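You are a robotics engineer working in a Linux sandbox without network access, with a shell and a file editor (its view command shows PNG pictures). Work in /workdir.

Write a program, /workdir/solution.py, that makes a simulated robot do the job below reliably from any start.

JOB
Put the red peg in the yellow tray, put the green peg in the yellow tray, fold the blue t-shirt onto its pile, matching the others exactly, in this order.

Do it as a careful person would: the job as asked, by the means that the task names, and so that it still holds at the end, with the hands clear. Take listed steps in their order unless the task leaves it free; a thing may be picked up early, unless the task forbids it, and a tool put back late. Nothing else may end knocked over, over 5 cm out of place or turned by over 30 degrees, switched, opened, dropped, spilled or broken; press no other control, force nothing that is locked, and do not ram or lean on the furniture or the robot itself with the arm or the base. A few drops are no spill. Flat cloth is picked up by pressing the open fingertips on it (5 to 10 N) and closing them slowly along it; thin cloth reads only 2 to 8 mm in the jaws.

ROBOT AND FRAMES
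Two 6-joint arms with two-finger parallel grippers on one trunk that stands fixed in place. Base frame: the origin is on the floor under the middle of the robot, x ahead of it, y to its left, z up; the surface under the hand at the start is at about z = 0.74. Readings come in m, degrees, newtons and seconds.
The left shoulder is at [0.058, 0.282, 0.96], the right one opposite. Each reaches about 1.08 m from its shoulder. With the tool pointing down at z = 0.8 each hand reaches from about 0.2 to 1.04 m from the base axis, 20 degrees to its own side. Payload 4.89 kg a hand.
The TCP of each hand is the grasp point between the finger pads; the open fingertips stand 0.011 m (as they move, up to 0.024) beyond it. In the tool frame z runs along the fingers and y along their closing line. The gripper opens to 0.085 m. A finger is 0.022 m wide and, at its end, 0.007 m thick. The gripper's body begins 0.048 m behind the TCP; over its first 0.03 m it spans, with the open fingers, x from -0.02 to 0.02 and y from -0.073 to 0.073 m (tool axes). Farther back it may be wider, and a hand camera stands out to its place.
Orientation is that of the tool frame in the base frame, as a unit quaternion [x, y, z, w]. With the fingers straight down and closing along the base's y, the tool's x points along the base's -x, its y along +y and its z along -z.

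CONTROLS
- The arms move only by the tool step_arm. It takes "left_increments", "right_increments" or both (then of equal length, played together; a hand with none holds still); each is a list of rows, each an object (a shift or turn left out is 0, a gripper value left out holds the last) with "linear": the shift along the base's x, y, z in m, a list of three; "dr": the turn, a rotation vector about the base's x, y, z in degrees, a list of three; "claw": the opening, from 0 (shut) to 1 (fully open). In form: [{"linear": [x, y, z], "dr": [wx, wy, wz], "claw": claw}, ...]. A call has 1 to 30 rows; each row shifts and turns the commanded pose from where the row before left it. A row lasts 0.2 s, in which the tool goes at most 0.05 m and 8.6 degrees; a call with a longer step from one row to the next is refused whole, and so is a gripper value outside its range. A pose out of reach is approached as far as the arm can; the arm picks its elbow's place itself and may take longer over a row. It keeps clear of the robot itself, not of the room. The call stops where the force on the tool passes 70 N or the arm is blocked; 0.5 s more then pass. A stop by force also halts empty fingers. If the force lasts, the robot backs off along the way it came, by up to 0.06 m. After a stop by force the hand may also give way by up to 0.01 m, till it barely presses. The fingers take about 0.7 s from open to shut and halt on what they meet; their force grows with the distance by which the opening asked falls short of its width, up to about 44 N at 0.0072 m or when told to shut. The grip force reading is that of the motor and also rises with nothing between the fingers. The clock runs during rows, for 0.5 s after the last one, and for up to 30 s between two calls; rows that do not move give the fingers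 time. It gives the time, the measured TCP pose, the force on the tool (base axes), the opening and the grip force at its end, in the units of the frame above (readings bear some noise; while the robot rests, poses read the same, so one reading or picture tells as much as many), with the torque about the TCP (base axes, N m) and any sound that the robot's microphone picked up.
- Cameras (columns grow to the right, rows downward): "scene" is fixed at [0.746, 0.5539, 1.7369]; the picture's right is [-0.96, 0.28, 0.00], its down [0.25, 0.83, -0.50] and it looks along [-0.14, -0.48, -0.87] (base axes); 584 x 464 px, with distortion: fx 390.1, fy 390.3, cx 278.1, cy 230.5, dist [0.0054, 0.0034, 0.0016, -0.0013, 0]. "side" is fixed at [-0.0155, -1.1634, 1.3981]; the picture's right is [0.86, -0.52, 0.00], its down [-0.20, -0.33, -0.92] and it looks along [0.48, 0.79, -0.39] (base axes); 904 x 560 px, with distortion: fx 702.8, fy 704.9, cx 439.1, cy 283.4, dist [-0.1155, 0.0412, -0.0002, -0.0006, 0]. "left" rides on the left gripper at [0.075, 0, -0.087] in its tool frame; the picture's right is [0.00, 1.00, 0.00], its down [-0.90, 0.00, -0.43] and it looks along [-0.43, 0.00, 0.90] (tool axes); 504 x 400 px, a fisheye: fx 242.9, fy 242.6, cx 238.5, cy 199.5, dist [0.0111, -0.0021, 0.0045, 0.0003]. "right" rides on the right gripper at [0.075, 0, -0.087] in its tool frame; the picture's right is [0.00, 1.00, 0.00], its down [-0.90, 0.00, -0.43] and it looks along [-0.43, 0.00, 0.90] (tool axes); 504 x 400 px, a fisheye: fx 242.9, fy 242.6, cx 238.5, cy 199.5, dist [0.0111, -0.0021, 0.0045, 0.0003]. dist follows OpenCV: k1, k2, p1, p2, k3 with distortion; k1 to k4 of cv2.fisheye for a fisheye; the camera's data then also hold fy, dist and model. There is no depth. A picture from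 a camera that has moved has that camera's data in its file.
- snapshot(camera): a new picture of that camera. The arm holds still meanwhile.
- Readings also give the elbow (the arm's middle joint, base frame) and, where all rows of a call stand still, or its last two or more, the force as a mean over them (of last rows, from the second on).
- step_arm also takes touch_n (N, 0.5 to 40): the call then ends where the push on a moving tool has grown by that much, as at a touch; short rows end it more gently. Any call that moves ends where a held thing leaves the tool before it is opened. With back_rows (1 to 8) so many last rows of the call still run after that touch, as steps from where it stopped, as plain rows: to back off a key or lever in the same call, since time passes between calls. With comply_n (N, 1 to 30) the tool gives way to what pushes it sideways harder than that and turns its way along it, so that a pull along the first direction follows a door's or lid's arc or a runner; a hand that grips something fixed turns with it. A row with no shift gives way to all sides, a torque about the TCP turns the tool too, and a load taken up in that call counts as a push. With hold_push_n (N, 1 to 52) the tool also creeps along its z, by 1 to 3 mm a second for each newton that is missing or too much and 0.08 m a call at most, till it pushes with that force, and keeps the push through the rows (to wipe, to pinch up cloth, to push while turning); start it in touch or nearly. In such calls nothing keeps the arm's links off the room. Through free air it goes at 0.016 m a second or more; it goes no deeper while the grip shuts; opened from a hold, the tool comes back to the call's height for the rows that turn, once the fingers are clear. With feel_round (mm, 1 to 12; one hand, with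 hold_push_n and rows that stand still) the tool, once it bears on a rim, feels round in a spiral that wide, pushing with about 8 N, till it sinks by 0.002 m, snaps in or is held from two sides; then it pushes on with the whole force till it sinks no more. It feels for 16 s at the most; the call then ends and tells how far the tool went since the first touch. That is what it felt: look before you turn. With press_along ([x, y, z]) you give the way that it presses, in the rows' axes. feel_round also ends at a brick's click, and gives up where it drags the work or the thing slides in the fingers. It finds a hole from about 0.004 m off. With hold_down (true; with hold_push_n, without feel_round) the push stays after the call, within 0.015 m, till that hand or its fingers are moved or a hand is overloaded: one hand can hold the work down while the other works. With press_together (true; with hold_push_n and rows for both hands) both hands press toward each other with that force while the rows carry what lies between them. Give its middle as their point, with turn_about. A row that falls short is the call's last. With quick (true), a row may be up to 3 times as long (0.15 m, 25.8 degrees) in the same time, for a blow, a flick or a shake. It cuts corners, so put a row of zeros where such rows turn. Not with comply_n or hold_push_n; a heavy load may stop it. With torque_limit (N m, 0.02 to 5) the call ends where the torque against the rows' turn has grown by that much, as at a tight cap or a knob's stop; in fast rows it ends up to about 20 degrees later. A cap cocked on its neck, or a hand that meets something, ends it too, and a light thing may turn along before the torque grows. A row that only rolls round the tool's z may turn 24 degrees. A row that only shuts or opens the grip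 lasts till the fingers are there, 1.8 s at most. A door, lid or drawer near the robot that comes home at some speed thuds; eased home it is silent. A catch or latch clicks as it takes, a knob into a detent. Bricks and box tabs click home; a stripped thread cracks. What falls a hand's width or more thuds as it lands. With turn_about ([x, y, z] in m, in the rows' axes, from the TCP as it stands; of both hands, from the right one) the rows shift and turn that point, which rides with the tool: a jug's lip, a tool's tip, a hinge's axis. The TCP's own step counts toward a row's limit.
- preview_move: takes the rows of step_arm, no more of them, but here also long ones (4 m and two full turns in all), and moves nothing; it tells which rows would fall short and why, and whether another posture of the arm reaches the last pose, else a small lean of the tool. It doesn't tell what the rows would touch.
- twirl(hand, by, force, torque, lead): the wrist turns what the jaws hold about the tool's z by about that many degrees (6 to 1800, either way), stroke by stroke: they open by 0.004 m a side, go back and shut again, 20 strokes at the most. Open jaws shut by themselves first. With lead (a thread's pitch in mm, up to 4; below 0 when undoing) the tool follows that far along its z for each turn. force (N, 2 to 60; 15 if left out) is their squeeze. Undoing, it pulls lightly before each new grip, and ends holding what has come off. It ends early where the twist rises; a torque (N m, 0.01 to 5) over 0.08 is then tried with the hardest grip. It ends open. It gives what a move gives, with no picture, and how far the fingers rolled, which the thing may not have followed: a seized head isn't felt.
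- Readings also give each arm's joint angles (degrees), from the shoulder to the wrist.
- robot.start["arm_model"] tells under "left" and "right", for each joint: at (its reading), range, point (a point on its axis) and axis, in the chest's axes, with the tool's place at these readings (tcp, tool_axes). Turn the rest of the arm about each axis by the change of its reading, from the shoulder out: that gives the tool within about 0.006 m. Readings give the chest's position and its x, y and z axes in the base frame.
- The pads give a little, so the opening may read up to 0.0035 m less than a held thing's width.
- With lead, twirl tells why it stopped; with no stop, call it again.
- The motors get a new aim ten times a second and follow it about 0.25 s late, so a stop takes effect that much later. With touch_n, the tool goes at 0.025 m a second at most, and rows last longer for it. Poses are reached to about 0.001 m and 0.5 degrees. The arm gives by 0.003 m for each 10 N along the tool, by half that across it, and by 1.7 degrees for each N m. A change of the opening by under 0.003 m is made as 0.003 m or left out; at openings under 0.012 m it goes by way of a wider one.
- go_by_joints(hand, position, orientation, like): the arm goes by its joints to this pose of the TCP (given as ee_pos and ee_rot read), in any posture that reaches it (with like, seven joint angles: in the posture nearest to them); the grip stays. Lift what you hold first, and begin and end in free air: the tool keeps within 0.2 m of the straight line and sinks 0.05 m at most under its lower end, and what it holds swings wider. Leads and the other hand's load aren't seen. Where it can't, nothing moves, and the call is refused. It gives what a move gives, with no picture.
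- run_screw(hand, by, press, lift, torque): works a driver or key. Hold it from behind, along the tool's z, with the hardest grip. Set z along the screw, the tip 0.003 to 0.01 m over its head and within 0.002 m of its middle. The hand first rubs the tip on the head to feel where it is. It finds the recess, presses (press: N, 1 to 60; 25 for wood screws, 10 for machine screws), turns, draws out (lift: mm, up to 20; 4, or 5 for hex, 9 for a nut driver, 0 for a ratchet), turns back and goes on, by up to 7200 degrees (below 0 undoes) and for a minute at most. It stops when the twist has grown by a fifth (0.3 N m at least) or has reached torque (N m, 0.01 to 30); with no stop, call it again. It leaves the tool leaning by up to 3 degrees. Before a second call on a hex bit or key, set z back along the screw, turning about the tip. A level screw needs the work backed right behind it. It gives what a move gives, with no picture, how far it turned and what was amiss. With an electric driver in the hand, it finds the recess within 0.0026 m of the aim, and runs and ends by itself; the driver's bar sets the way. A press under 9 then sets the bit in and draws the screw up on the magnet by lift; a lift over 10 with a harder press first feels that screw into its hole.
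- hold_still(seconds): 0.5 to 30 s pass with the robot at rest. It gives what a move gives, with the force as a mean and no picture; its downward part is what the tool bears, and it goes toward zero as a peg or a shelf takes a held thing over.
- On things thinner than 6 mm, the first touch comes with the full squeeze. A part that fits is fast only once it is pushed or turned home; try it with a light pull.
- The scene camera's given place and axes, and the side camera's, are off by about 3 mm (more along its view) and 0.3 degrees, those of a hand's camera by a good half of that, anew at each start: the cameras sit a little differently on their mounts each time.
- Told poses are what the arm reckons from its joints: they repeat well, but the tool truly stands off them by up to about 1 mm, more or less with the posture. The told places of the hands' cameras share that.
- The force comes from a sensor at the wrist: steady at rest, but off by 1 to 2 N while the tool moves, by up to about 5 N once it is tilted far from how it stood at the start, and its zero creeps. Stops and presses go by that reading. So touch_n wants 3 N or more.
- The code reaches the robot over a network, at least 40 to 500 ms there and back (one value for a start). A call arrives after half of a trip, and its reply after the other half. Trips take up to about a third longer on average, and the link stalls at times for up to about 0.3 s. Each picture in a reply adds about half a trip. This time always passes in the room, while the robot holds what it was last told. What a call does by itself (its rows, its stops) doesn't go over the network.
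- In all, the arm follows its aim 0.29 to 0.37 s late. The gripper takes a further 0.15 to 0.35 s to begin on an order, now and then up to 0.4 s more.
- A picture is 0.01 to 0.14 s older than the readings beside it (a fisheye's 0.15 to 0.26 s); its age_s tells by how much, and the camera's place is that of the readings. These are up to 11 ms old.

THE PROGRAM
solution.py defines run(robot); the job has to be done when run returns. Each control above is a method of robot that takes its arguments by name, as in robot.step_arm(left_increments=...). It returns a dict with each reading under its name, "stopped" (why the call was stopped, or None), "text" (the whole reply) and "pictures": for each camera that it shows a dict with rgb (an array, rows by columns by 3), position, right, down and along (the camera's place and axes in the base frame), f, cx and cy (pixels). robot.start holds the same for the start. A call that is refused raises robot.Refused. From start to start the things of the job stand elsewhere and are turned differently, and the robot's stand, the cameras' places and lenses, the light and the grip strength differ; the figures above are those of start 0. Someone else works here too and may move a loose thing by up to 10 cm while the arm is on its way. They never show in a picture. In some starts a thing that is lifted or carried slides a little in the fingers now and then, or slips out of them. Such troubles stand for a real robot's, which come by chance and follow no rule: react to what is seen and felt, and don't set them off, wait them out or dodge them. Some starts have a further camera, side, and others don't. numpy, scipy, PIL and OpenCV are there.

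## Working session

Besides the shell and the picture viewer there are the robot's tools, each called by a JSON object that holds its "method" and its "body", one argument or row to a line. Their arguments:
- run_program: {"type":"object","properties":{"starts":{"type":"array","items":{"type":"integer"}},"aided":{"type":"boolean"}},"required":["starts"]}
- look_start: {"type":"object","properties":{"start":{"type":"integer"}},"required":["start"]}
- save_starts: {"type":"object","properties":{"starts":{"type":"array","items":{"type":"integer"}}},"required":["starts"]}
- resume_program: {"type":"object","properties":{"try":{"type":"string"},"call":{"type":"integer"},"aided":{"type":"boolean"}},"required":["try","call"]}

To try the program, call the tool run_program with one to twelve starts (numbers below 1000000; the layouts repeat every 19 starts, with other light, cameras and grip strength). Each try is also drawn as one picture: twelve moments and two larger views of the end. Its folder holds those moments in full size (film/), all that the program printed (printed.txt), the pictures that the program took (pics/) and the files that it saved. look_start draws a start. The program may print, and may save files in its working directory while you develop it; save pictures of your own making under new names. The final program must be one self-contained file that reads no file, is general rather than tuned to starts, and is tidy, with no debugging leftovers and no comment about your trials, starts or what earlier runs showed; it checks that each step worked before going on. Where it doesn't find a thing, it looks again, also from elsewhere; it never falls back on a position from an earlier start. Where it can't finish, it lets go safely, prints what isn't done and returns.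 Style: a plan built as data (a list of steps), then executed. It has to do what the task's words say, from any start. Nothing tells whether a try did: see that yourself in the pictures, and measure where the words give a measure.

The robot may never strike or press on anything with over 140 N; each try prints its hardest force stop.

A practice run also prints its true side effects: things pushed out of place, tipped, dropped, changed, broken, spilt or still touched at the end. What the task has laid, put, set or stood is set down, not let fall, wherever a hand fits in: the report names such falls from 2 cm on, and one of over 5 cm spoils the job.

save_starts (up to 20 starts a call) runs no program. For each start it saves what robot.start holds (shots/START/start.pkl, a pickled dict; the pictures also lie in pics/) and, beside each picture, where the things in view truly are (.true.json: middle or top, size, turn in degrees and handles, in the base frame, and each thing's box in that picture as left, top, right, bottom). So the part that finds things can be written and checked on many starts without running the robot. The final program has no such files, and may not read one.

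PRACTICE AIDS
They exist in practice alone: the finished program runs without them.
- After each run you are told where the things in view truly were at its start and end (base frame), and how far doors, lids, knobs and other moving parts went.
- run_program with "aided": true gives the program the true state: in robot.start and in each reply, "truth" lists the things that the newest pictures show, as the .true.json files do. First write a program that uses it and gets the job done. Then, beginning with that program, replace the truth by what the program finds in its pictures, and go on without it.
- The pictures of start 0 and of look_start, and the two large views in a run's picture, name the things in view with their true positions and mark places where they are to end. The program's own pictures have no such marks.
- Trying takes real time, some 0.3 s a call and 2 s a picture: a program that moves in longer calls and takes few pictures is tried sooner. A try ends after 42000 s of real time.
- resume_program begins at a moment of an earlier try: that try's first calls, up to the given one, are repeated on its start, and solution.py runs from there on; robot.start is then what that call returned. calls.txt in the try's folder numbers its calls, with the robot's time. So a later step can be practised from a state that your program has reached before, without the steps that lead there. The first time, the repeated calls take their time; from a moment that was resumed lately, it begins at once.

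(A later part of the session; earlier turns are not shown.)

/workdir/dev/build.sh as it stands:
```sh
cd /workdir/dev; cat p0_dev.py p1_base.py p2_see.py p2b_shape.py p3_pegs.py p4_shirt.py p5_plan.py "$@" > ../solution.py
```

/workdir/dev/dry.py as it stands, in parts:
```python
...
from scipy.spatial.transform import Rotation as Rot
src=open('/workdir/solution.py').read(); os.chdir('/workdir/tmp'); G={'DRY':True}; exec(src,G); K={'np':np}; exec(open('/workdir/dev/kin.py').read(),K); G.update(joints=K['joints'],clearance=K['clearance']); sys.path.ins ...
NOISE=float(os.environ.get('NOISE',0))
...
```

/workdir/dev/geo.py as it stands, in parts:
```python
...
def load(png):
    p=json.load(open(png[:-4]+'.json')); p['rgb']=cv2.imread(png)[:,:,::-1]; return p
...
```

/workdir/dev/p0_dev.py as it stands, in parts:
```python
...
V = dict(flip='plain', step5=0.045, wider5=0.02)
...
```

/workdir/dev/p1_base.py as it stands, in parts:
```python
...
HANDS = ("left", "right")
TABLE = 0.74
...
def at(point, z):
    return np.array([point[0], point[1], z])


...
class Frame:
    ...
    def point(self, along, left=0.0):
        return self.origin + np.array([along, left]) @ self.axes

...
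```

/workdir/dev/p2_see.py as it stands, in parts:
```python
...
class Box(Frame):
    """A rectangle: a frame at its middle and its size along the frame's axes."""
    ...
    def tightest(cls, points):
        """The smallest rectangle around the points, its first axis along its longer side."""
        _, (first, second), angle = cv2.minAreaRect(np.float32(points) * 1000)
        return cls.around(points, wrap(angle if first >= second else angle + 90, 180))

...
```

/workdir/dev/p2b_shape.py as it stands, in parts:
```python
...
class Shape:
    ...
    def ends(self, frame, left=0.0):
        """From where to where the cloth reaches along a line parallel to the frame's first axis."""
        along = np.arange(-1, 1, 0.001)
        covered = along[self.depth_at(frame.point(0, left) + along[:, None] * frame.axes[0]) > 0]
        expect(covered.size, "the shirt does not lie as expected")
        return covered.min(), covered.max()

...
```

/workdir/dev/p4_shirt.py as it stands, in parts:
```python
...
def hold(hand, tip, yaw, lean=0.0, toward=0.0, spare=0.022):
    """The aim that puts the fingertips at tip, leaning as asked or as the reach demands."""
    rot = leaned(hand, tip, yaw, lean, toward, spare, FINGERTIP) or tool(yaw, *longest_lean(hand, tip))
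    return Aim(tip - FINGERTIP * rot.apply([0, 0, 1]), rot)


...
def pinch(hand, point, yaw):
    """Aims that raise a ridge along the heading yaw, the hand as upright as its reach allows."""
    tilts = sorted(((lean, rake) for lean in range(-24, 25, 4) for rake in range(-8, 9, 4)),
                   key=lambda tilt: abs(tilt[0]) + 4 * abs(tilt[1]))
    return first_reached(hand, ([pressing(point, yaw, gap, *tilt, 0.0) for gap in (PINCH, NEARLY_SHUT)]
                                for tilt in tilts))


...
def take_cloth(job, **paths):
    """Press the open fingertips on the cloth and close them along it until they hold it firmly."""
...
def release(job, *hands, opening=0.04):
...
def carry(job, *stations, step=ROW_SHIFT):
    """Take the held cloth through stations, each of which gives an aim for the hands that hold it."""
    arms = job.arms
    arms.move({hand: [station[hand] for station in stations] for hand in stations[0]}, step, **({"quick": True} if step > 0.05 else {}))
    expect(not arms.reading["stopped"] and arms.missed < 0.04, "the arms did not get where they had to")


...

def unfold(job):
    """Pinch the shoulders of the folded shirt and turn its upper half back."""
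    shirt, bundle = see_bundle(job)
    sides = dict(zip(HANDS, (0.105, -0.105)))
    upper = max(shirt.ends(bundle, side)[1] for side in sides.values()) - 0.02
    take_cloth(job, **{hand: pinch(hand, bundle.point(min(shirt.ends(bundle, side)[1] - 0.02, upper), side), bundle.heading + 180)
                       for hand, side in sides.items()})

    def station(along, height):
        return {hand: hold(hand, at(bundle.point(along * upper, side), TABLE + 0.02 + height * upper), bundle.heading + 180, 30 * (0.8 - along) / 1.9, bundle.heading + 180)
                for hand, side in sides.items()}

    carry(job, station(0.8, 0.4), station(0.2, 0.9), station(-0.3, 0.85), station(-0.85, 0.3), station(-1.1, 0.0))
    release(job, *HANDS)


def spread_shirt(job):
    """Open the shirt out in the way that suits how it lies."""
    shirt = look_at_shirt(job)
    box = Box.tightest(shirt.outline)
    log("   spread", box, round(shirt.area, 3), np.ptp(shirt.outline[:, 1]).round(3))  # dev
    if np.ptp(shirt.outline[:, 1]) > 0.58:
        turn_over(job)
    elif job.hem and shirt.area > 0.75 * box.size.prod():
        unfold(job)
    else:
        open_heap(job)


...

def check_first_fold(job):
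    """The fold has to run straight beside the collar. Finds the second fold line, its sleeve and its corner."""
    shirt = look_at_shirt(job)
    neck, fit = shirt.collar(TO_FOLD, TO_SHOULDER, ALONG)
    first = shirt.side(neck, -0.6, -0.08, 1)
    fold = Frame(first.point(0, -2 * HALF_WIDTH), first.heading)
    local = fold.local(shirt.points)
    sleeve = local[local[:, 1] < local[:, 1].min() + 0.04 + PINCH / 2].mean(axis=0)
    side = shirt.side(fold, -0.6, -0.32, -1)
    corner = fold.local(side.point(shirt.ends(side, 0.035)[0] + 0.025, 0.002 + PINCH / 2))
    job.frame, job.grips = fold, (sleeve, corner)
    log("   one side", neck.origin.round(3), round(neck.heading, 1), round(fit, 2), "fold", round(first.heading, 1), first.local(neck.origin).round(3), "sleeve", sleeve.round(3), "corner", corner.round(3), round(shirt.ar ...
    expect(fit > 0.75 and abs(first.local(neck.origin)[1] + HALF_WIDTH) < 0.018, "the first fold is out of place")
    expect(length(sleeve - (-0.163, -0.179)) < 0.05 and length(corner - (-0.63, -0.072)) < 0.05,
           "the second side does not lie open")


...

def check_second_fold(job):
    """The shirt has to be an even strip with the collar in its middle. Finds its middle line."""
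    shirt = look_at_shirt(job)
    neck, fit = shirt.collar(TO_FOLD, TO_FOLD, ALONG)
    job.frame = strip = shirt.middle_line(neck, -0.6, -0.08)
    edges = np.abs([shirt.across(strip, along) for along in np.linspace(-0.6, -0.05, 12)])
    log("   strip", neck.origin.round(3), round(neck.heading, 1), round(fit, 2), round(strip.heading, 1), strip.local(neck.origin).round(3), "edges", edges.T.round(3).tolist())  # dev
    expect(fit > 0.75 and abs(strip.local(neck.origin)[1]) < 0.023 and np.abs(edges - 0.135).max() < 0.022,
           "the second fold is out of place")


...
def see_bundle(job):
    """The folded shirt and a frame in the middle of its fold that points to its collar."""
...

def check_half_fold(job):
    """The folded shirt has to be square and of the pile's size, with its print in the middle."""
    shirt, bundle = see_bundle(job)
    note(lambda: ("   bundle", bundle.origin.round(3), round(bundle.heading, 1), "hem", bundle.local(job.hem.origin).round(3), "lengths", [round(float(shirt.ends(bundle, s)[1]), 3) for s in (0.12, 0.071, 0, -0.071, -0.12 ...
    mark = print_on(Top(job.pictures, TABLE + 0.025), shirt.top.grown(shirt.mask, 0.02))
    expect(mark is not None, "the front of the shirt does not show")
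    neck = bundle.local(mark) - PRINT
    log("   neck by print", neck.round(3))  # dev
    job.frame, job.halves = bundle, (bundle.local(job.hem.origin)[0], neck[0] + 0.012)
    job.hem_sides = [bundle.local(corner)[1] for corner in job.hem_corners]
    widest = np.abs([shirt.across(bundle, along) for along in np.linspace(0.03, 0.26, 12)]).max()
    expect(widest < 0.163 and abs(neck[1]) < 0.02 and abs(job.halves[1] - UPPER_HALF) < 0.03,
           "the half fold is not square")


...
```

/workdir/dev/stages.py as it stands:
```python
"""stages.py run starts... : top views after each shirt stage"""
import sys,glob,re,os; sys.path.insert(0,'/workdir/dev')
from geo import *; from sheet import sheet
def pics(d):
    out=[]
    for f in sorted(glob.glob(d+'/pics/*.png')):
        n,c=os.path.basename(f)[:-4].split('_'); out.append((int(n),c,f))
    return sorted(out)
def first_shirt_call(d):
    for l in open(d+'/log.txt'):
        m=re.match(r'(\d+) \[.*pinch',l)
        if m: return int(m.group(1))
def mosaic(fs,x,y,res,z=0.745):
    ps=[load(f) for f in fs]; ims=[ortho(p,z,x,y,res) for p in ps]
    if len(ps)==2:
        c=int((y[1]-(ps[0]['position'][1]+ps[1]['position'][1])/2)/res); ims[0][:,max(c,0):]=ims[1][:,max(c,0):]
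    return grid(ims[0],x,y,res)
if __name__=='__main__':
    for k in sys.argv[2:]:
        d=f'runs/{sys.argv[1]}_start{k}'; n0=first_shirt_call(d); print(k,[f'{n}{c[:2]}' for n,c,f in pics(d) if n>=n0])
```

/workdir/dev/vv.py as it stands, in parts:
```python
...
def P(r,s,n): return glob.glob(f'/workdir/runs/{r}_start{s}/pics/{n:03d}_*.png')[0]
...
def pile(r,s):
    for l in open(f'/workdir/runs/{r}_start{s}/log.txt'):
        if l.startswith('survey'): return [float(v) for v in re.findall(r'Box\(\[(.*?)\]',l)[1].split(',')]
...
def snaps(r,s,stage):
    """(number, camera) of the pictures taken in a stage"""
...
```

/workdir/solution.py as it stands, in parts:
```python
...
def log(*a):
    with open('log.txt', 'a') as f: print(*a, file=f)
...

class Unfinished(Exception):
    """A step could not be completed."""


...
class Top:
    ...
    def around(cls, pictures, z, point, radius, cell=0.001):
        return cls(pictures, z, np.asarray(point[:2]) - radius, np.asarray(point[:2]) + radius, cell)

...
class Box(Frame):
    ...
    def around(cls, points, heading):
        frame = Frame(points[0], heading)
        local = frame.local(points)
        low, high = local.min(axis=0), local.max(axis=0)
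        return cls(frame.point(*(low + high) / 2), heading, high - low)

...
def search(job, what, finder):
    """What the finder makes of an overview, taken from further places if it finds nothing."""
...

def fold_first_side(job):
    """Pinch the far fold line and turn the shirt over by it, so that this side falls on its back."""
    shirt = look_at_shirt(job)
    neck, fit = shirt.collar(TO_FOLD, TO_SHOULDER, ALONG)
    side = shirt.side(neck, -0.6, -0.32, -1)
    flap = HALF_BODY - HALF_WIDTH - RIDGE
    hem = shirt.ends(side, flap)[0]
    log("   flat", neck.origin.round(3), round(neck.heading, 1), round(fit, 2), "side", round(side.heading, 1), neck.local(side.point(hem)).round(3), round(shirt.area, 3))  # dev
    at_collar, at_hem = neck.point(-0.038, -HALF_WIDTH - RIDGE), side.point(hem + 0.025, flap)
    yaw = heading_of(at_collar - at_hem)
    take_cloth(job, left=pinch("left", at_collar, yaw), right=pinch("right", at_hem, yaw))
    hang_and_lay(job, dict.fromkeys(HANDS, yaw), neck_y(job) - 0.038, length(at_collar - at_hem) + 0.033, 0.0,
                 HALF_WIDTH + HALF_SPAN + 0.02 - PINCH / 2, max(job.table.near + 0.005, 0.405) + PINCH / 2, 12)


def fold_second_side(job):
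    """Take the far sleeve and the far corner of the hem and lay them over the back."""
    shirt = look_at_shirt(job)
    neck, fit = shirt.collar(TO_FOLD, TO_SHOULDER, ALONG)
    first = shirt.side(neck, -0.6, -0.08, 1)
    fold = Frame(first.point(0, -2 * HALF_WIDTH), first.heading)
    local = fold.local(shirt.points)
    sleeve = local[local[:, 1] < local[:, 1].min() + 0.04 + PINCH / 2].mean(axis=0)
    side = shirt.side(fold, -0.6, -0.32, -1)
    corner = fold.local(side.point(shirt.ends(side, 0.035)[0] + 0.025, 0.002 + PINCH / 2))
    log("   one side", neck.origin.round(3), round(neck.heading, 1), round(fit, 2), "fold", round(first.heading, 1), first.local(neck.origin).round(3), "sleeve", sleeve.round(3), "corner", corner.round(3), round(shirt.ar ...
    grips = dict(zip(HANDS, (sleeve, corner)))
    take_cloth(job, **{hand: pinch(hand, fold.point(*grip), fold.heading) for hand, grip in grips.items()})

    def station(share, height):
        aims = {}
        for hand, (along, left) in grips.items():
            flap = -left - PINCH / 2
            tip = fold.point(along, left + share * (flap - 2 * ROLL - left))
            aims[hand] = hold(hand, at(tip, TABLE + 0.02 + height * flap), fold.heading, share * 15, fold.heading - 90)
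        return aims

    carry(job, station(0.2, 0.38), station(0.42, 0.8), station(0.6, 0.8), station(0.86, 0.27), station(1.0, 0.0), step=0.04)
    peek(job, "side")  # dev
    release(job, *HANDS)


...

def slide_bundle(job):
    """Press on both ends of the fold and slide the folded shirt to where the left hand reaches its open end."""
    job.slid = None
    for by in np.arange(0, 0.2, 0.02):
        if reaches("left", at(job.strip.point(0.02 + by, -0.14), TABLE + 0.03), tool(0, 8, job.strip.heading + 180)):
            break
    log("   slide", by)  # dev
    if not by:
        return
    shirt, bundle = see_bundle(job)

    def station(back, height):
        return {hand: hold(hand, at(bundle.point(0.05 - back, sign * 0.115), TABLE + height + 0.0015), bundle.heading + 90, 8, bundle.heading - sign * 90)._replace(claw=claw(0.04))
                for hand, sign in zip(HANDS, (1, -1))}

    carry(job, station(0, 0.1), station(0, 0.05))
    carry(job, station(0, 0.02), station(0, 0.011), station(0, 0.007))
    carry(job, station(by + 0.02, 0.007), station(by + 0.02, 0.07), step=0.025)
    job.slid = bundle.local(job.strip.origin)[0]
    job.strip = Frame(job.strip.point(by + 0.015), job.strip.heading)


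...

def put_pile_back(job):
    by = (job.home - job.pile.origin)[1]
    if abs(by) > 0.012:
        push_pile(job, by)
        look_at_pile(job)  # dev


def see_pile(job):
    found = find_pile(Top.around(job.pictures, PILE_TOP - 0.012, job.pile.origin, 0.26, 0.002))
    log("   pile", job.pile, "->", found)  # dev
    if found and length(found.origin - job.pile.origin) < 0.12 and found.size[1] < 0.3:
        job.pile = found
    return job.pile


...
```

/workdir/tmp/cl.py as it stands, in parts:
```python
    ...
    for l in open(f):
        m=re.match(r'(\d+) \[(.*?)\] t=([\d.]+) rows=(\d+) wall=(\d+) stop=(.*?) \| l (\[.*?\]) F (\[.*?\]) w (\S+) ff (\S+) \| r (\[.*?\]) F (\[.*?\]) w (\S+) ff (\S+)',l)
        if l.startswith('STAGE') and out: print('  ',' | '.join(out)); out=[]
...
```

```bash
cd /workdir/dev; sed -i 's/; poly=poly.clip(-9,\[9,N\[1\]+.36\])//' dry.py; cat kin.py; python3 - <<'EOF'
s=open('p4_shirt.py').read()
a=s.index('def unfold(job)'); b=s.index('def spread_shirt')
s=s[:a]+'''def unfold(job):
    """Pinch the shoulders of the folded shirt and turn its upper half back."""
    shirt, bundle = see_bundle(job)
    sides = dict(zip(HANDS, (0.105, -0.105)))
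    yaws = dict(zip(HANDS, bundle.heading + np.array(V.get("yaws", (0, 0)))))
    reach = {hand: shirt.ends(bundle, side)[1] - 0.02 for hand, side in sides.items()}
    take_cloth(job, **{hand: pinch(hand, bundle.point(reach[hand], sides[hand]), yaws[hand]) for hand in HANDS})

    def station(along, height):
        return {hand: hold(hand, at(bundle.point(along * reach[hand], sides[hand]), TABLE + 0.02 + height * reach[hand]),
                           yaws[hand]) for hand in HANDS}

    carry(job, station(0.8, 0.4), station(0.2, 0.9), station(-0.3, 0.85), station(-0.85, 0.3), station(-1.1, 0.0))
    release(job, *HANDS)


'''+s[b:]
open('p4_shirt.py','w').write(s)
EOF
cd ..; for y in "0,0" "0,180" "180,0" "180,180"; do echo "V0['yaws']=($y)" > dev/etmp.py; sh dev/build.sh e16.py etmp.py; echo == $y; python3 dev/dry.py 2 4 2>&1 | grep "spread_shirt\|check_flat"; done
```

```text
def chain(hand, pos, rot):
    m = 1.0 if hand == 'left' else -1.0
    R = rot.as_matrix(); z = R[:, 2]; base = np.array([0.06, 0.42 * m, 0.96]); pos = np.asarray(pos, float)
    w = pos - 0.242 * z - base
    r = np.hypot(w[0], w[1])
    head = np.arctan2(w[1], w[0]) + m * np.arcsin(min(0.134 / r, 1))
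    out = np.array([np.cos(head), np.sin(head), 0]); lat = np.array([-out[1], out[0], 0])
    a = np.cross(z, lat); a /= np.linalg.norm(a)
    v = w - 0.1 * a; d = np.hypot(v @ out, v[2]); use = d / 0.817
    el = np.arccos(np.clip((d * d - 0.425 ** 2 - 0.392 ** 2) / (2 * 0.425 * 0.392), -1, 1))
    sh = np.arctan2(v @ out, v[2]) - np.arctan2(0.392 * np.sin(el), 0.425 + 0.392 * np.cos(el))
    w1 = sh + el - np.arctan2(-a[2], a @ out)
    w2 = np.arccos(-m * z @ lat)
    w3 = -m * np.arctan2(R[:, 1] @ a, -R[:, 0] @ a)
    inn = -m * lat; E = base + 0.425 * (np.sin(sh) * out + np.cos(sh) * np.array([0, 0, 1.0])); V = base + v; W = base + w
    caps = [(base, base + 0.16 * inn, 0.062), (base + 0.138 * inn, E + 0.138 * inn, 0.052), (E + 0.15 * inn, E + 0.01 * inn, 0.06),
            (E + 0.007 * inn, V - 0.127 * inn, 0.042), (V - 0.15 * inn, V, 0.042), (V - 0.025 * a, W, 0.042), (W - 0.025 * z, pos - 0.09 * z, 0.045),
            (pos - 0.09 * z, pos, 0.025), (pos - 0.1 * z, pos - 0.095 * z + 0.085 * R[:, 0], 0.025)]
    return np.degrees([-m * head, sh, el, w1, w2, w3]), use, caps
def joints(hand, pos, rot):
    return chain(hand, pos, rot)[:2]
def beads(caps):
    t = np.linspace(0, 1, 12)[:, None]
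    return np.vstack([a + t * (b - a) for a, b, r in caps]), np.repeat([c[2] for c in caps], 12)
def clearance(L, R):
    p, r = beads(chain('left', *L)[2]); q, s = beads(chain('right', *R)[2])
    d = np.linalg.norm(p[:, None] - q[None], axis=2) - r[:, None] - s[None]
    i, j = np.unravel_index(d.argmin(), d.shape)
    return d.min(), (i // 12, j // 12), (p[:, 1] + r).max()
== 0,0
  call 72 spread_shirt carry 928  clear -0.002 (5, 6)
  call 73 spread_shirt release 929  clear 0.005 (5, 6)
  call 74 check_flat overview 478  clear 0.006 (5, 6)
  call 72 spread_shirt carry 928  clear -0.002 (5, 6)
  call 73 spread_shirt release 929  clear 0.007 (5, 6)
  call 74 check_flat overview 478  clear 0.012 (5, 6)
== 0,180
  call 72 spread_shirt carry 928  clear -0.002 (5, 6)
  call 73 spread_shirt release 929  clear 0.005 (5, 6)
  call 74 check_flat overview 478  clear 0.006 (5, 6)
  call 72 spread_shirt carry 928  clear -0.002 (5, 6)
  call 73 spread_shirt release 929  clear 0.007 (5, 6)
  call 74 check_flat overview 478  clear 0.012 (5, 6)
== 180,0
  call 72 spread_shirt carry 928  clear -0.002 (5, 6)
  call 73 spread_shirt release 929  clear 0.005 (5, 6)
  call 74 check_flat overview 478  clear 0.006 (5, 6)
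  call 72 spread_shirt carry 928  clear -0.002 (5, 6)
  call 73 spread_shirt release 929  clear 0.007 (5, 6)
  call 74 check_flat overview 478  clear 0.012 (5, 6)
== 180,180
  call 72 spread_shirt carry 928  clear -0.002 (5, 6)
  call 73 spread_shirt release 929  clear 0.005 (5, 6)
  call 74 check_flat overview 478  clear 0.006 (5, 6)
  call 72 spread_shirt carry 928  clear -0.002 (5, 6)
  call 73 spread_shirt release 929  clear 0.007 (5, 6)
  call 74 check_flat overview 478  clear 0.012 (5, 6)
```

```bash
cd /workdir/dev; python3 - <<'EOF'
s=open('p4_shirt.py').read()
a=s.index('def unfold(job)'); b=s.index('def spread_shirt')
s=s[:a]+'''def unfold(job):
    """Pinch the shoulders of the folded shirt and turn its upper half back."""
    shirt, bundle = see_bundle(job)
    grips = {hand: (shirt.ends(bundle, side)[1] - 0.02, side) for hand, side in zip(HANDS, (0.105, -0.105))}
    take_cloth(job, **{hand: pinch(hand, bundle.point(*grip), bundle.heading) for hand, grip in grips.items()})

    def station(share, height):
        return {hand: hold(hand, at(bundle.point(share * along, side), TABLE + 0.02 + height * along),
                           bundle.heading, 15, bundle.heading - np.sign(side) * 90)
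                for hand, (along, side) in grips.items()}

    carry(job, station(0.8, 0.4), station(0.2, 0.9), station(-0.3, 0.85), station(-0.85, 0.3), station(-1.1, 0.0))
    release(job, *HANDS)


'''+s[b:]
open('p4_shirt.py','w').write(s)
EOF
cd ..; sh dev/build.sh e16.py; for n in 0 5 -5; do echo NOISE $n; NOISE=$n python3 dev/dry.py 2 4 1 12 7 11 2>&1 | grep -v "^Could\|^Both"; done
```

```text
NOISE 0
numpy/_core/fromnumeric.py:3860: RuntimeWarning: Mean of empty slice.
  return _methods._mean(a, axis=axis, dtype=dtype,
numpy/_core/_methods.py:144: RuntimeWarning: invalid value encountered in scalar divide
  ret = ret.dtype.type(ret / rcount)
start 2
  call 49 fold_in_half carry 770  clear 0.032 (3, 6)
  call 73 spread_shirt release 928  clear 0.036 (1, 5)
  call 116 fold_in_half carry 770  clear 0.032 (3, 6)
  t 245.7
start 4
  call 49 fold_in_half carry 770  clear 0.030 (3, 6)
  call 116 fold_in_half carry 770  clear 0.030 (3, 6)
  t 242.7
start 1
  call 109 lay_on_pile carry 1204  clear 0.032 (8, 1)
  t 195.8
start 12
  t 180.3
start 7
  call 1 check_result overview 43  wall 0.002
  call 85 fold_in_half carry 770  clear 0.032 (3, 6)
  t 194.8
start 11
  call 87 fold_in_half carry 770  clear 0.032 (3, 6)
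  t 196.6
NOISE 5
numpy/_core/fromnumeric.py:3860: RuntimeWarning: Mean of empty slice.
  return _methods._mean(a, axis=axis, dtype=dtype,
numpy/_core/_methods.py:144: RuntimeWarning: invalid value encountered in scalar divide
  ret = ret.dtype.type(ret / rcount)
start 2
  call 73 spread_shirt release 928  clear 0.040 (1, 5)
  t 255.6
start 4
  t 252.6
start 1
  call 109 lay_on_pile carry 1204  clear 0.032 (8, 1)
  t 197.0
start 12
  call 78 fold_in_half carry 770  clear 0.039 (3, 6)
  t 189.8
start 7
  call 1 check_result overview 43  wall 0.002
  t 204.5
start 11
  t 206.7
NOISE -5
numpy/_core/fromnumeric.py:3860: RuntimeWarning: Mean of empty slice.
  return _methods._mean(a, axis=axis, dtype=dtype,
numpy/_core/_methods.py:144: RuntimeWarning: invalid value encountered in scalar divide
  ret = ret.dtype.type(ret / rcount)
start 2
  call 49 fold_in_half carry 770  clear 0.018 (3, 6)
  call 50 fold_in_half carry 772  clear 0.035 (3, 6)
  call 51 fold_in_half take_cloth 1045  clear 0.038 (3, 6)
  call 73 spread_shirt release 928  clear 0.035 (1, 5)
  call 116 fold_in_half carry 770  clear 0.018 (3, 6)
  call 117 fold_in_half carry 772  clear 0.035 (3, 6)
  call 118 fold_in_half take_cloth 1045  clear 0.038 (3, 6)
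  t 246.5
start 4
  call 49 fold_in_half carry 770  clear 0.030 (3, 6)
  call 72 spread_shirt carry 927  clear 0.038 (2, 6)
  call 73 spread_shirt release 928  clear 0.038 (1, 5)
  call 116 fold_in_half carry 770  clear 0.030 (3, 6)
  t 243.5
start 1
  call 109 lay_on_pile carry 1204  clear 0.032 (8, 1)
  t 196.2
start 12
  call 78 fold_in_half carry 770  clear 0.027 (3, 6)
  t 180.5
start 7
  call 1 check_result overview 43  wall 0.002
  call 85 fold_in_half carry 770  clear 0.018 (3, 6)
  call 86 fold_in_half carry 772  clear 0.035 (3, 6)
  call 87 fold_in_half take_cloth 1045  clear 0.038 (3, 6)
  t 195.0
start 11
  call 87 fold_in_half carry 770  clear 0.018 (3, 6)
  call 88 fold_in_half carry 772  clear 0.035 (3, 6)
  call 89 fold_in_half take_cloth 1045  clear 0.038 (3, 6)
  t 197.2
```

```bash
cd /workdir/dev; cat > offline.py <<'EOF'
"""run the checks on saved pictures"""
import os,sys; from vv import *
src=open('/workdir/solution.py').read(); os.chdir('/workdir/tmp'); G={}; exec(src,G)
G['peek']=lambda *a:None; L=[]; G['log']=lambda *a:L.append(' '.join(map(str,a))); G['note']=lambda f:G['log'](*f())
class J: pass
def pics_of(r,s,st,k=0):
    sn=[n for n,c in snaps(r,s,st) if c in('left','right')]
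    return [load(P(r,s,n)) for n in sn[k:k+2]]
def overview(job,shift): return G['Top'](job.pictures,.745)
G['overview']=overview
class Stop(Exception): pass
def stop(*a,**k): raise Stop
G['take_cloth']=stop
def attempt(f,job):
    try: G[f](job)
    except Stop: pass
    except G['Unfinished'] as e: L.append(f'   !!!!! {f}: {e}')
for rs in sys.argv[1:]:
    r,s=rs.split('/'); print('==',rs); job=J(); job.hem=None; L.clear()
    l=[l for l in open(f'/workdir/runs/{r}_start{s}/log.txt') if l.startswith('survey')][0]
    job.table=G['Table'](*map(float,re.search(r'\[(.*?)\]',l)[1].split())); job.tray,job.pile=[eval(b,G) for b in re.findall(r'Box\(.*?\)',l)]; job.pile_home=job.pile.origin
    try:
        job.pictures=pics_of(r,s,'spread_shirt'); attempt('spread_shirt',job)
        for st,f in (('fold_first_side','check_flat'),('fold_second_side','check_first_fold'),('fold_in_half','check_second_fold')):
            job.pictures=pics_of(r,s,st); attempt(f,job)
        attempt('fold_in_half',job)
        job.pictures=pics_of(r,s,'slide_bundle') or pics_of(r,s,'lay_on_pile')
        if not pics_of(r,s,'slide_bundle'): attempt('see_pile',job)
        attempt('check_half_fold',job)
        sn=[n for st in('lay_on_pile','put_pile_back') for n,c in snaps(r,s,st) if c=='right']
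        job.arms=J(); job.arms.move=lambda *a:0; job.arms.picture=lambda h:load(P(r,s,sn[-1])); job.pile=G['Box'](job.pile_home,job.pile.heading,job.pile.size); attempt('check_result',job)
    except Exception as e: L.append(repr(e))
    print('\n'.join(l for l in L if 'grip' not in l and (not os.environ.get('F') or re.search(os.environ['F'],l))))
EOF
F='!!!|spread|print|on pile|Error' python3 offline.py 020/20 020/21 020/23 020/25 020/32 020/37 018/0 018/10 018/12 018/14 018/17 018/9 017/0 017/1 017/16 017/17 017/4 017/9 2>&1 | cut -c1-260
```

```text
== 020/20
   spread Box([0.5045, 0.1095], -89.1, [0.5809, 0.3404]) 0.144 0.58
   by print Box([0.4655, -0.4126], 3.3, [0.3523, 0.2795])
   neck by print [ 0.348 -0.008]
   on pile Box([0.4656, -0.4132], 3.3, [0.3523, 0.2795]) [-0.185 -0.144] [0.178 0.149] neck [ 0.163 -0.005] Box([0.4617, -0.4106], 3.3, [0.3634, 0.2928]) fill 0.918
== 020/21
   spread Box([0.6243, -0.0527], 88.0, [0.5818, 0.3425]) 0.145 0.582
   neck by print [ 0.336 -0.002]
   on pile Box([0.5492, -0.5808], 3.1, [0.3555, 0.2808]) [-0.189 -0.146] [0.17  0.143] neck [0.16 0.  ] Box([0.5398, -0.5831], 3.1, [0.3595, 0.2886]) fill 0.91
== 020/23
   spread Box([0.6638, 0.01], -90.0, [0.58, 0.3425]) 0.143 0.58
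   neck by print [ 0.337 -0.003]
   on pile Box([0.6006, -0.5255], -1.0, [0.3498, 0.2764]) [-0.184 -0.135] [0.181 0.145] neck [0.161 0.004] Box([0.5992, -0.5207], -1.0, [0.3652, 0.2801]) fill 0.919
== 020/25
   spread Box([0.6736, 0.0089], 82.3, [0.5907, 0.3446]) 0.148 0.59
   by print Box([0.6057, -0.4709], -1.3, [0.3517, 0.28])
   neck by print [0.354 0.   ]
   on pile Box([0.6057, -0.4754], -1.3, [0.3517, 0.28]) [-0.178 -0.158] [0.175 0.141] neck [ 0.163 -0.006] Box([0.6043, -0.4841], -1.3, [0.3533, 0.2989]) fill 0.9
== 020/32
   spread Box([0.5597, -0.1103], -85.7, [0.5847, 0.3397]) 0.145 0.58
   neck by print [ 0.35  -0.002]
   on pile Box([0.5642, -0.59], 2.5, [0.3525, 0.2765]) [-0.189 -0.144] [0.169 0.143] neck [ 0.163 -0.002] Box([0.5545, -0.5907], 2.5, [0.3581, 0.2868]) fill 0.914
== 020/37
   spread Box([0.4938, 0.0334], -83.3, [0.5842, 0.3399]) 0.145 0.575
AttributeError("'J' object has no attribute 'arms'")
== 018/0
   spread Box([0.5942, 0.0607], -73.3, [0.5857, 0.3393]) 0.145 0.57
AttributeError("'J' object has no attribute 'arms'")
== 018/10
   spread Box([0.5754, 0.0341], -84.0, [0.5834, 0.3419]) 0.144 0.575
AttributeError("'J' object has no attribute 'arms'")
== 018/12
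   spread Box([0.5423, 0.0334], -83.2, [0.5849, 0.3383]) 0.145 0.575
AttributeError("'J' object has no attribute 'arms'")
== 018/14
   spread Box([0.6908, -0.1201], -83.3, [0.5867, 0.341]) 0.145 0.578
AttributeError("'J' object has no attribute 'arms'")
== 018/17
   spread Box([0.4957, 0.0421], -85.4, [0.581, 0.3375]) 0.144 0.575
AttributeError("'J' object has no attribute 'arms'")
== 018/9
   spread Box([0.5738, -0.0006], -80.9, [0.5846, 0.3381]) 0.144 0.57
AttributeError("'J' object has no attribute 'arms'")
== 017/0
   spread Box([0.5937, 0.061], -73.3, [0.585, 0.3386]) 0.145 0.57
AttributeError("'J' object has no attribute 'arms'")
== 017/1
   spread Box([0.5037, 0.1113], -87.9, [0.5819, 0.3414]) 0.144 0.58
   !!!!! check_first_fold: the first fold is out of place
   !!!!! check_second_fold: the second fold is out of place
   neck by print [ 0.313 -0.03 ]
   !!!!! check_half_fold: the half fold is not square
   on pile Box([0.4676, -0.4106], 3.2, [0.3529, 0.2792]) [-0.171 -0.16 ] [0.178 0.157] neck [ 0.148 -0.036] Box([0.4711, -0.412], 3.2, [0.3484, 0.3177]) fill 0.881
   !!!!! check_result: the shirt does not match its pile
== 017/16
   spread Box([0.6448, -0.0664], -82.6, [0.5814, 0.3461]) 0.144 0.57
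AttributeError("'J' object has no attribute 'arms'")
== 017/17
   spread Box([0.4957, 0.0422], -85.4, [0.5812, 0.3376]) 0.144 0.575
AttributeError("'J' object has no attribute 'arms'")
== 017/4
   spread Box([0.6675, 0.0075], -90.0, [0.575, 0.34]) 0.142 0.575
AttributeError("'J' object has no attribute 'arms'")
== 017/9
   spread Box([0.5738, -0.0004], -80.9, [0.585, 0.3381]) 0.144 0.57
AttributeError("'J' object has no attribute 'arms'")
```

```bash
cd /workdir/dev; python3 - <<'EOF'
s=open('p4_shirt.py').read()
s=s.replace('''    box = Box.tightest(shirt.outline)
    log("   spread", box, round''','''    log("   spread", round''')
s=s.replace('> 0.58:','> 0.62:').replace("elif job.hem and shirt.area > 0.75 * box.size.prod():","elif job.hem and shirt.area < 0.125:")
open('p4_shirt.py','w').write(s)
s=open('offline.py').read()
s=s.replace("job.hem=None;","job.hem=None; job.arms=None;")
open('offline.py','w').write(s)
EOF
sh build.sh e16.py; F='!!!|on pile|Error' python3 offline.py 020/37 018/0 018/10 018/12 018/14 018/17 018/9 017/0 017/1 017/16 017/17 017/4 017/9 015/0 015/1 015/10 015/16 015/17 015/4 2>&1 | cut -c1-260
```

```text
== 020/37
   on pile Box([0.4549, -0.4713], 2.7, [0.3519, 0.2753]) [-0.175 -0.154] [0.179 0.145] neck [ 0.167 -0.007] Box([0.4573, -0.4754], 2.7, [0.3545, 0.2991]) fill 0.893
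== 018/0
   on pile Box([0.5095, -0.4473], 1.1, [0.3538, 0.2804]) [-0.176 -0.148] [0.197 0.164] neck [0.172 0.015] Box([0.5197, -0.4393], 1.1, [0.3735, 0.3116]) fill 0.89
== 018/10
   !!!!! check_half_fold: the half fold is not square
   on pile Box([0.5647, -0.4281], 2.0, [0.3513, 0.2781]) [-0.196 -0.163] [0.191 0.153] neck [ 0.178 -0.025] Box([0.5624, -0.4334], 2.0, [0.3875, 0.316]) fill 0.834
   !!!!! check_result: the shirt does not match its pile
== 018/12
   on pile Box([0.5037, -0.4513], 0.0, [0.3525, 0.2775]) [-0.177 -0.155] [0.192 0.165] neck [ 0.164 -0.013] Box([0.5112, -0.4461], 0.0, [0.369, 0.3195]) fill 0.896
   !!!!! check_result: the shirt does not match its pile
== 018/14
   on pile Box([0.6578, -0.581], 1.1, [0.352, 0.2783]) [-0.19  -0.135] [0.178 0.156] neck [0.16  0.003] Box([0.6515, -0.5704], 1.1, [0.3675, 0.2914]) fill 0.909
== 018/17
   on pile Box([0.5122, -0.4456], 2.1, [0.3511, 0.2787]) [-0.18 -0.14] [0.181 0.151] neck [0.168 0.005] Box([0.5126, -0.4401], 2.1, [0.3603, 0.2916]) fill 0.923
== 018/9
   on pile Box([0.554, -0.5237], 3.3, [0.3518, 0.2779]) [-0.181 -0.15 ] [0.184 0.154] neck [ 0.163 -0.001] Box([0.5554, -0.5217], 3.3, [0.3652, 0.3037]) fill 0.916
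== 017/0
   on pile Box([0.5095, -0.4473], 0.9, [0.3535, 0.2791]) [-0.177 -0.151] [0.172 0.137] neck [ 0.147 -0.012] Box([0.507, -0.454], 0.9, [0.3494, 0.2881]) fill 0.913
== 017/1
   !!!!! check_first_fold: the first fold is out of place
   !!!!! check_second_fold: the second fold is out of place
   !!!!! check_half_fold: the half fold is not square
   on pile Box([0.4676, -0.4106], 3.2, [0.3529, 0.2792]) [-0.171 -0.16 ] [0.178 0.157] neck [ 0.148 -0.036] Box([0.4711, -0.412], 3.2, [0.3484, 0.3177]) fill 0.881
   !!!!! check_result: the shirt does not match its pile
== 017/16
   !!!!! check_first_fold: the first fold is out of place
   !!!!! check_second_fold: the second fold is out of place
   on pile Box([0.6115, -0.5774], 3.1, [0.3507, 0.2775]) [-0.188 -0.164] [0.182 0.179] neck [ 0.15  -0.015] Box([0.6079, -0.5699], 3.1, [0.3701, 0.343]) fill 0.84
   !!!!! check_result: the shirt does not match its pile
== 017/17
   !!!!! check_first_fold: the second side does not lie open
   !!!!! check_second_fold: the second fold is out of place
   !!!!! check_half_fold: the half fold is not square
   on pile Box([0.5122, -0.4456], 2.5, [0.3528, 0.2789]) [-0.201 -0.153] [0.167 0.157] neck [ 0.145 -0.061] Box([0.4951, -0.4442], 2.5, [0.3677, 0.3095]) fill 0.871
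   !!!!! check_result: the shirt does not match its pile
== 017/4
   on pile Box([0.6042, -0.5266], -1.1, [0.3493, 0.2778]) [-0.177 -0.153] [0.176 0.144] neck [ 0.155 -0.01 ] Box([0.6036, -0.5311], -1.1, [0.3522, 0.2967]) fill 0.886
== 017/9
   on pile Box([0.554, -0.5236], 3.3, [0.3512, 0.2769]) [-0.174 -0.153] [0.167 0.153] neck [ 0.148 -0.012] Box([0.5504, -0.5237], 3.3, [0.3411, 0.3055]) fill 0.917
== 015/0
   !!!!! check_flat: the shirt does not lie flat
   !!!!! check_first_fold: the first fold is out of place
   !!!!! check_half_fold: the front of the shirt does not show
   on pile Box([0.5095, -0.4473], 1.1, [0.354, 0.2786]) [-0.169 -0.133] [0.168 0.136] neck [ 0.159 -0.004] Box([0.5089, -0.4456], 1.1, [0.3378, 0.2692]) fill 0.927
== 015/1
   !!!!! check_half_fold: the front of the shirt does not show
   on pile Box([0.4676, -0.4106], 2.6, [0.3534, 0.2781]) [-0.168 -0.133] [0.168 0.136] neck [ 0.159 -0.004] Box([0.4676, -0.4092], 2.6, [0.3366, 0.2684]) fill 0.923
== 015/10
   !!!!! check_first_fold: the first fold is out of place
   !!!!! check_second_fold: the second fold is out of place
   !!!!! check_half_fold: the half fold is not square
   on pile Box([0.5644, -0.4282], 1.1, [0.3517, 0.2784]) [-0.168 -0.17 ] [0.212 0.196] neck [ 0.174 -0.067] Box([0.5865, -0.4151], 1.1, [0.3799, 0.366]) fill 0.85
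   !!!!! check_result: the shirt does not match its pile
== 015/16
   !!!!! check_first_fold: the first fold is out of place
   !!!!! check_half_fold: the front of the shirt does not show
   on pile Box([0.6114, -0.5773], 1.7, [0.3588, 0.2573]) [-0.166 -0.125] [0.177 0.152] neck [0.165 0.004] Box([0.6169, -0.5636], 1.7, [0.3428, 0.2779]) fill 0.881
== 015/17
   !!!!! check_first_fold: the first fold is out of place
   !!!!! check_half_fold: the half fold is not square
   on pile Box([0.5122, -0.4456], 1.7, [0.3539, 0.277]) [-0.163 -0.131] [0.176 0.135] neck [ 0.164 -0.003] Box([0.5188, -0.4436], 1.7, [0.3384, 0.2664]) fill 0.928
   !!!!! check_result: the red peg is not in the tray
== 015/4
   !!!!! check_first_fold: the first fold is out of place
   !!!!! check_half_fold: the front of the shirt does not show
   on pile Box([0.6046, -0.5267], 1.4, [0.351, 0.2906]) [-0.196 -0.175] [0.179 0.171] neck [0.161 0.003] Box([0.5959, -0.5286], 1.4, [0.3752, 0.346]) fill 0.844
   !!!!! check_result: the shirt does not match its pile
```

```bash
cd /workdir/dev; python3 - <<'EOF'
from vv import *
sn=[n for st in('lay_on_pile','put_pile_back') for n,c in snaps('015',17,st) if c=='right']; print(sn)
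im=cv2.imread(P('015',17,sn[-1])); cv2.imwrite('/tmp/a.png',cv2.resize(im,None,fx=2,fy=2))
EOF
```

```text
[129, 145, 154]
```

View /tmp/a.png

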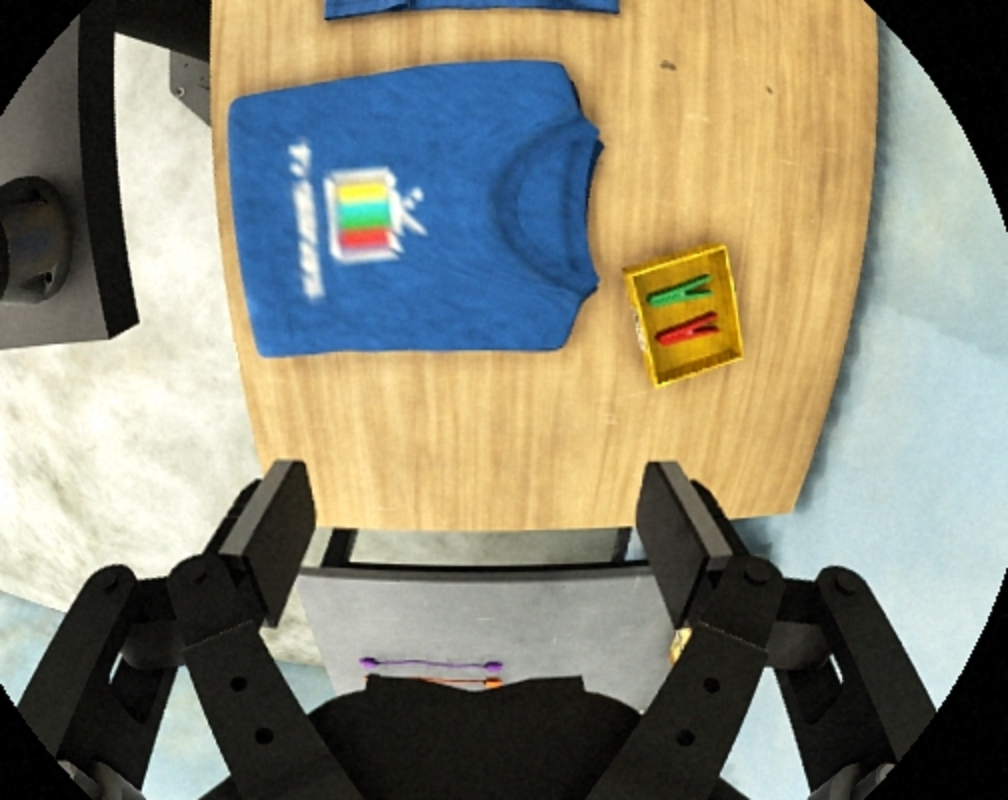

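```bash
cd /workdir/dev; python3 - <<'EOF'
from vv import *
import os
src=open('/workdir/solution.py').read(); os.chdir('/workdir/tmp'); G={}; exec(src,G)
l=[l for l in open('/workdir/runs/015_start17/log.txt') if l.startswith('survey')][0]; print(l)
tray=eval(re.findall(r'Box\(.*?\)',l)[0],G)
top=G['Top'].around([load(P('015',17,154))],.753,tray.origin,.15)
m=np.dstack([top.colour['blue'],top.colour['green'],top.colour['red']]).astype('u1')*255
cv2.imwrite('/tmp/a.png',cv2.resize(np.hstack([top.rgb[...,::-1],m]),None,fx=2,fy=2))
table=G['Table'](*map(float,re.search(r'\[(.*?)\]',l)[1].split()))
print(G['find_peg'](top,'red',table),G['find_peg'](top,'green',table))
EOF
```

```text
survey [ 0.29   1.052  0.742 -0.85 ] Box([0.7762, -0.4413], -90.0, [0.1325, 0.1225]) Box([0.5122, -0.4456], 2.1, [0.3511, 0.2787])

Box([0.805, -0.5622], 19.0, [0.078, 0.0276]) Box([0.7898, -0.5215], 18.5, [0.0737, 0.0221])
```

View /tmp/a.png

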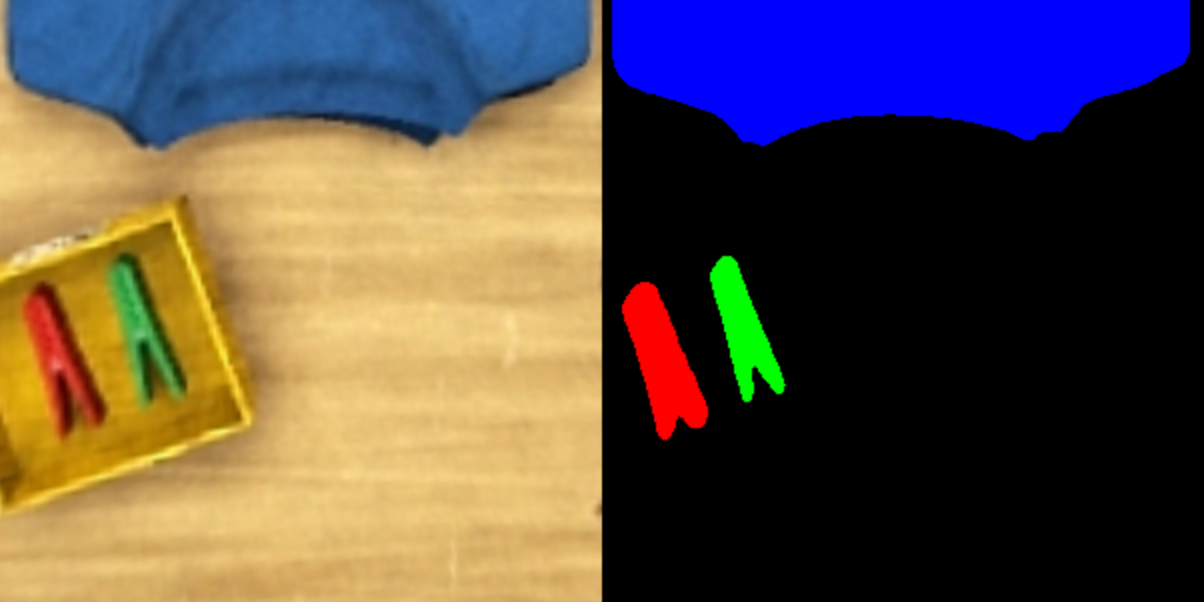

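```bash
cd /workdir; sh dev/build.sh e16.py; python3 dev/dry.py 0 2 2>&1 | tail -12
```

```text
start 0
  call 49 fold_in_half carry 770  clear 0.039 (3, 6)
Both pegs are in the tray and the shirt is folded on its pile.
  t 128.5
start 2
  call 49 fold_in_half carry 770  clear 0.032 (3, 6)
Could not check the half fold: the half fold is not square.
  call 73 spread_shirt release 928  clear 0.036 (1, 5)
Could not check that it lies flat: the shirt does not lie flat.
  call 116 fold_in_half carry 770  clear 0.032 (3, 6)
Both pegs are in the tray and the shirt is folded on its pile.
  t 245.7
```

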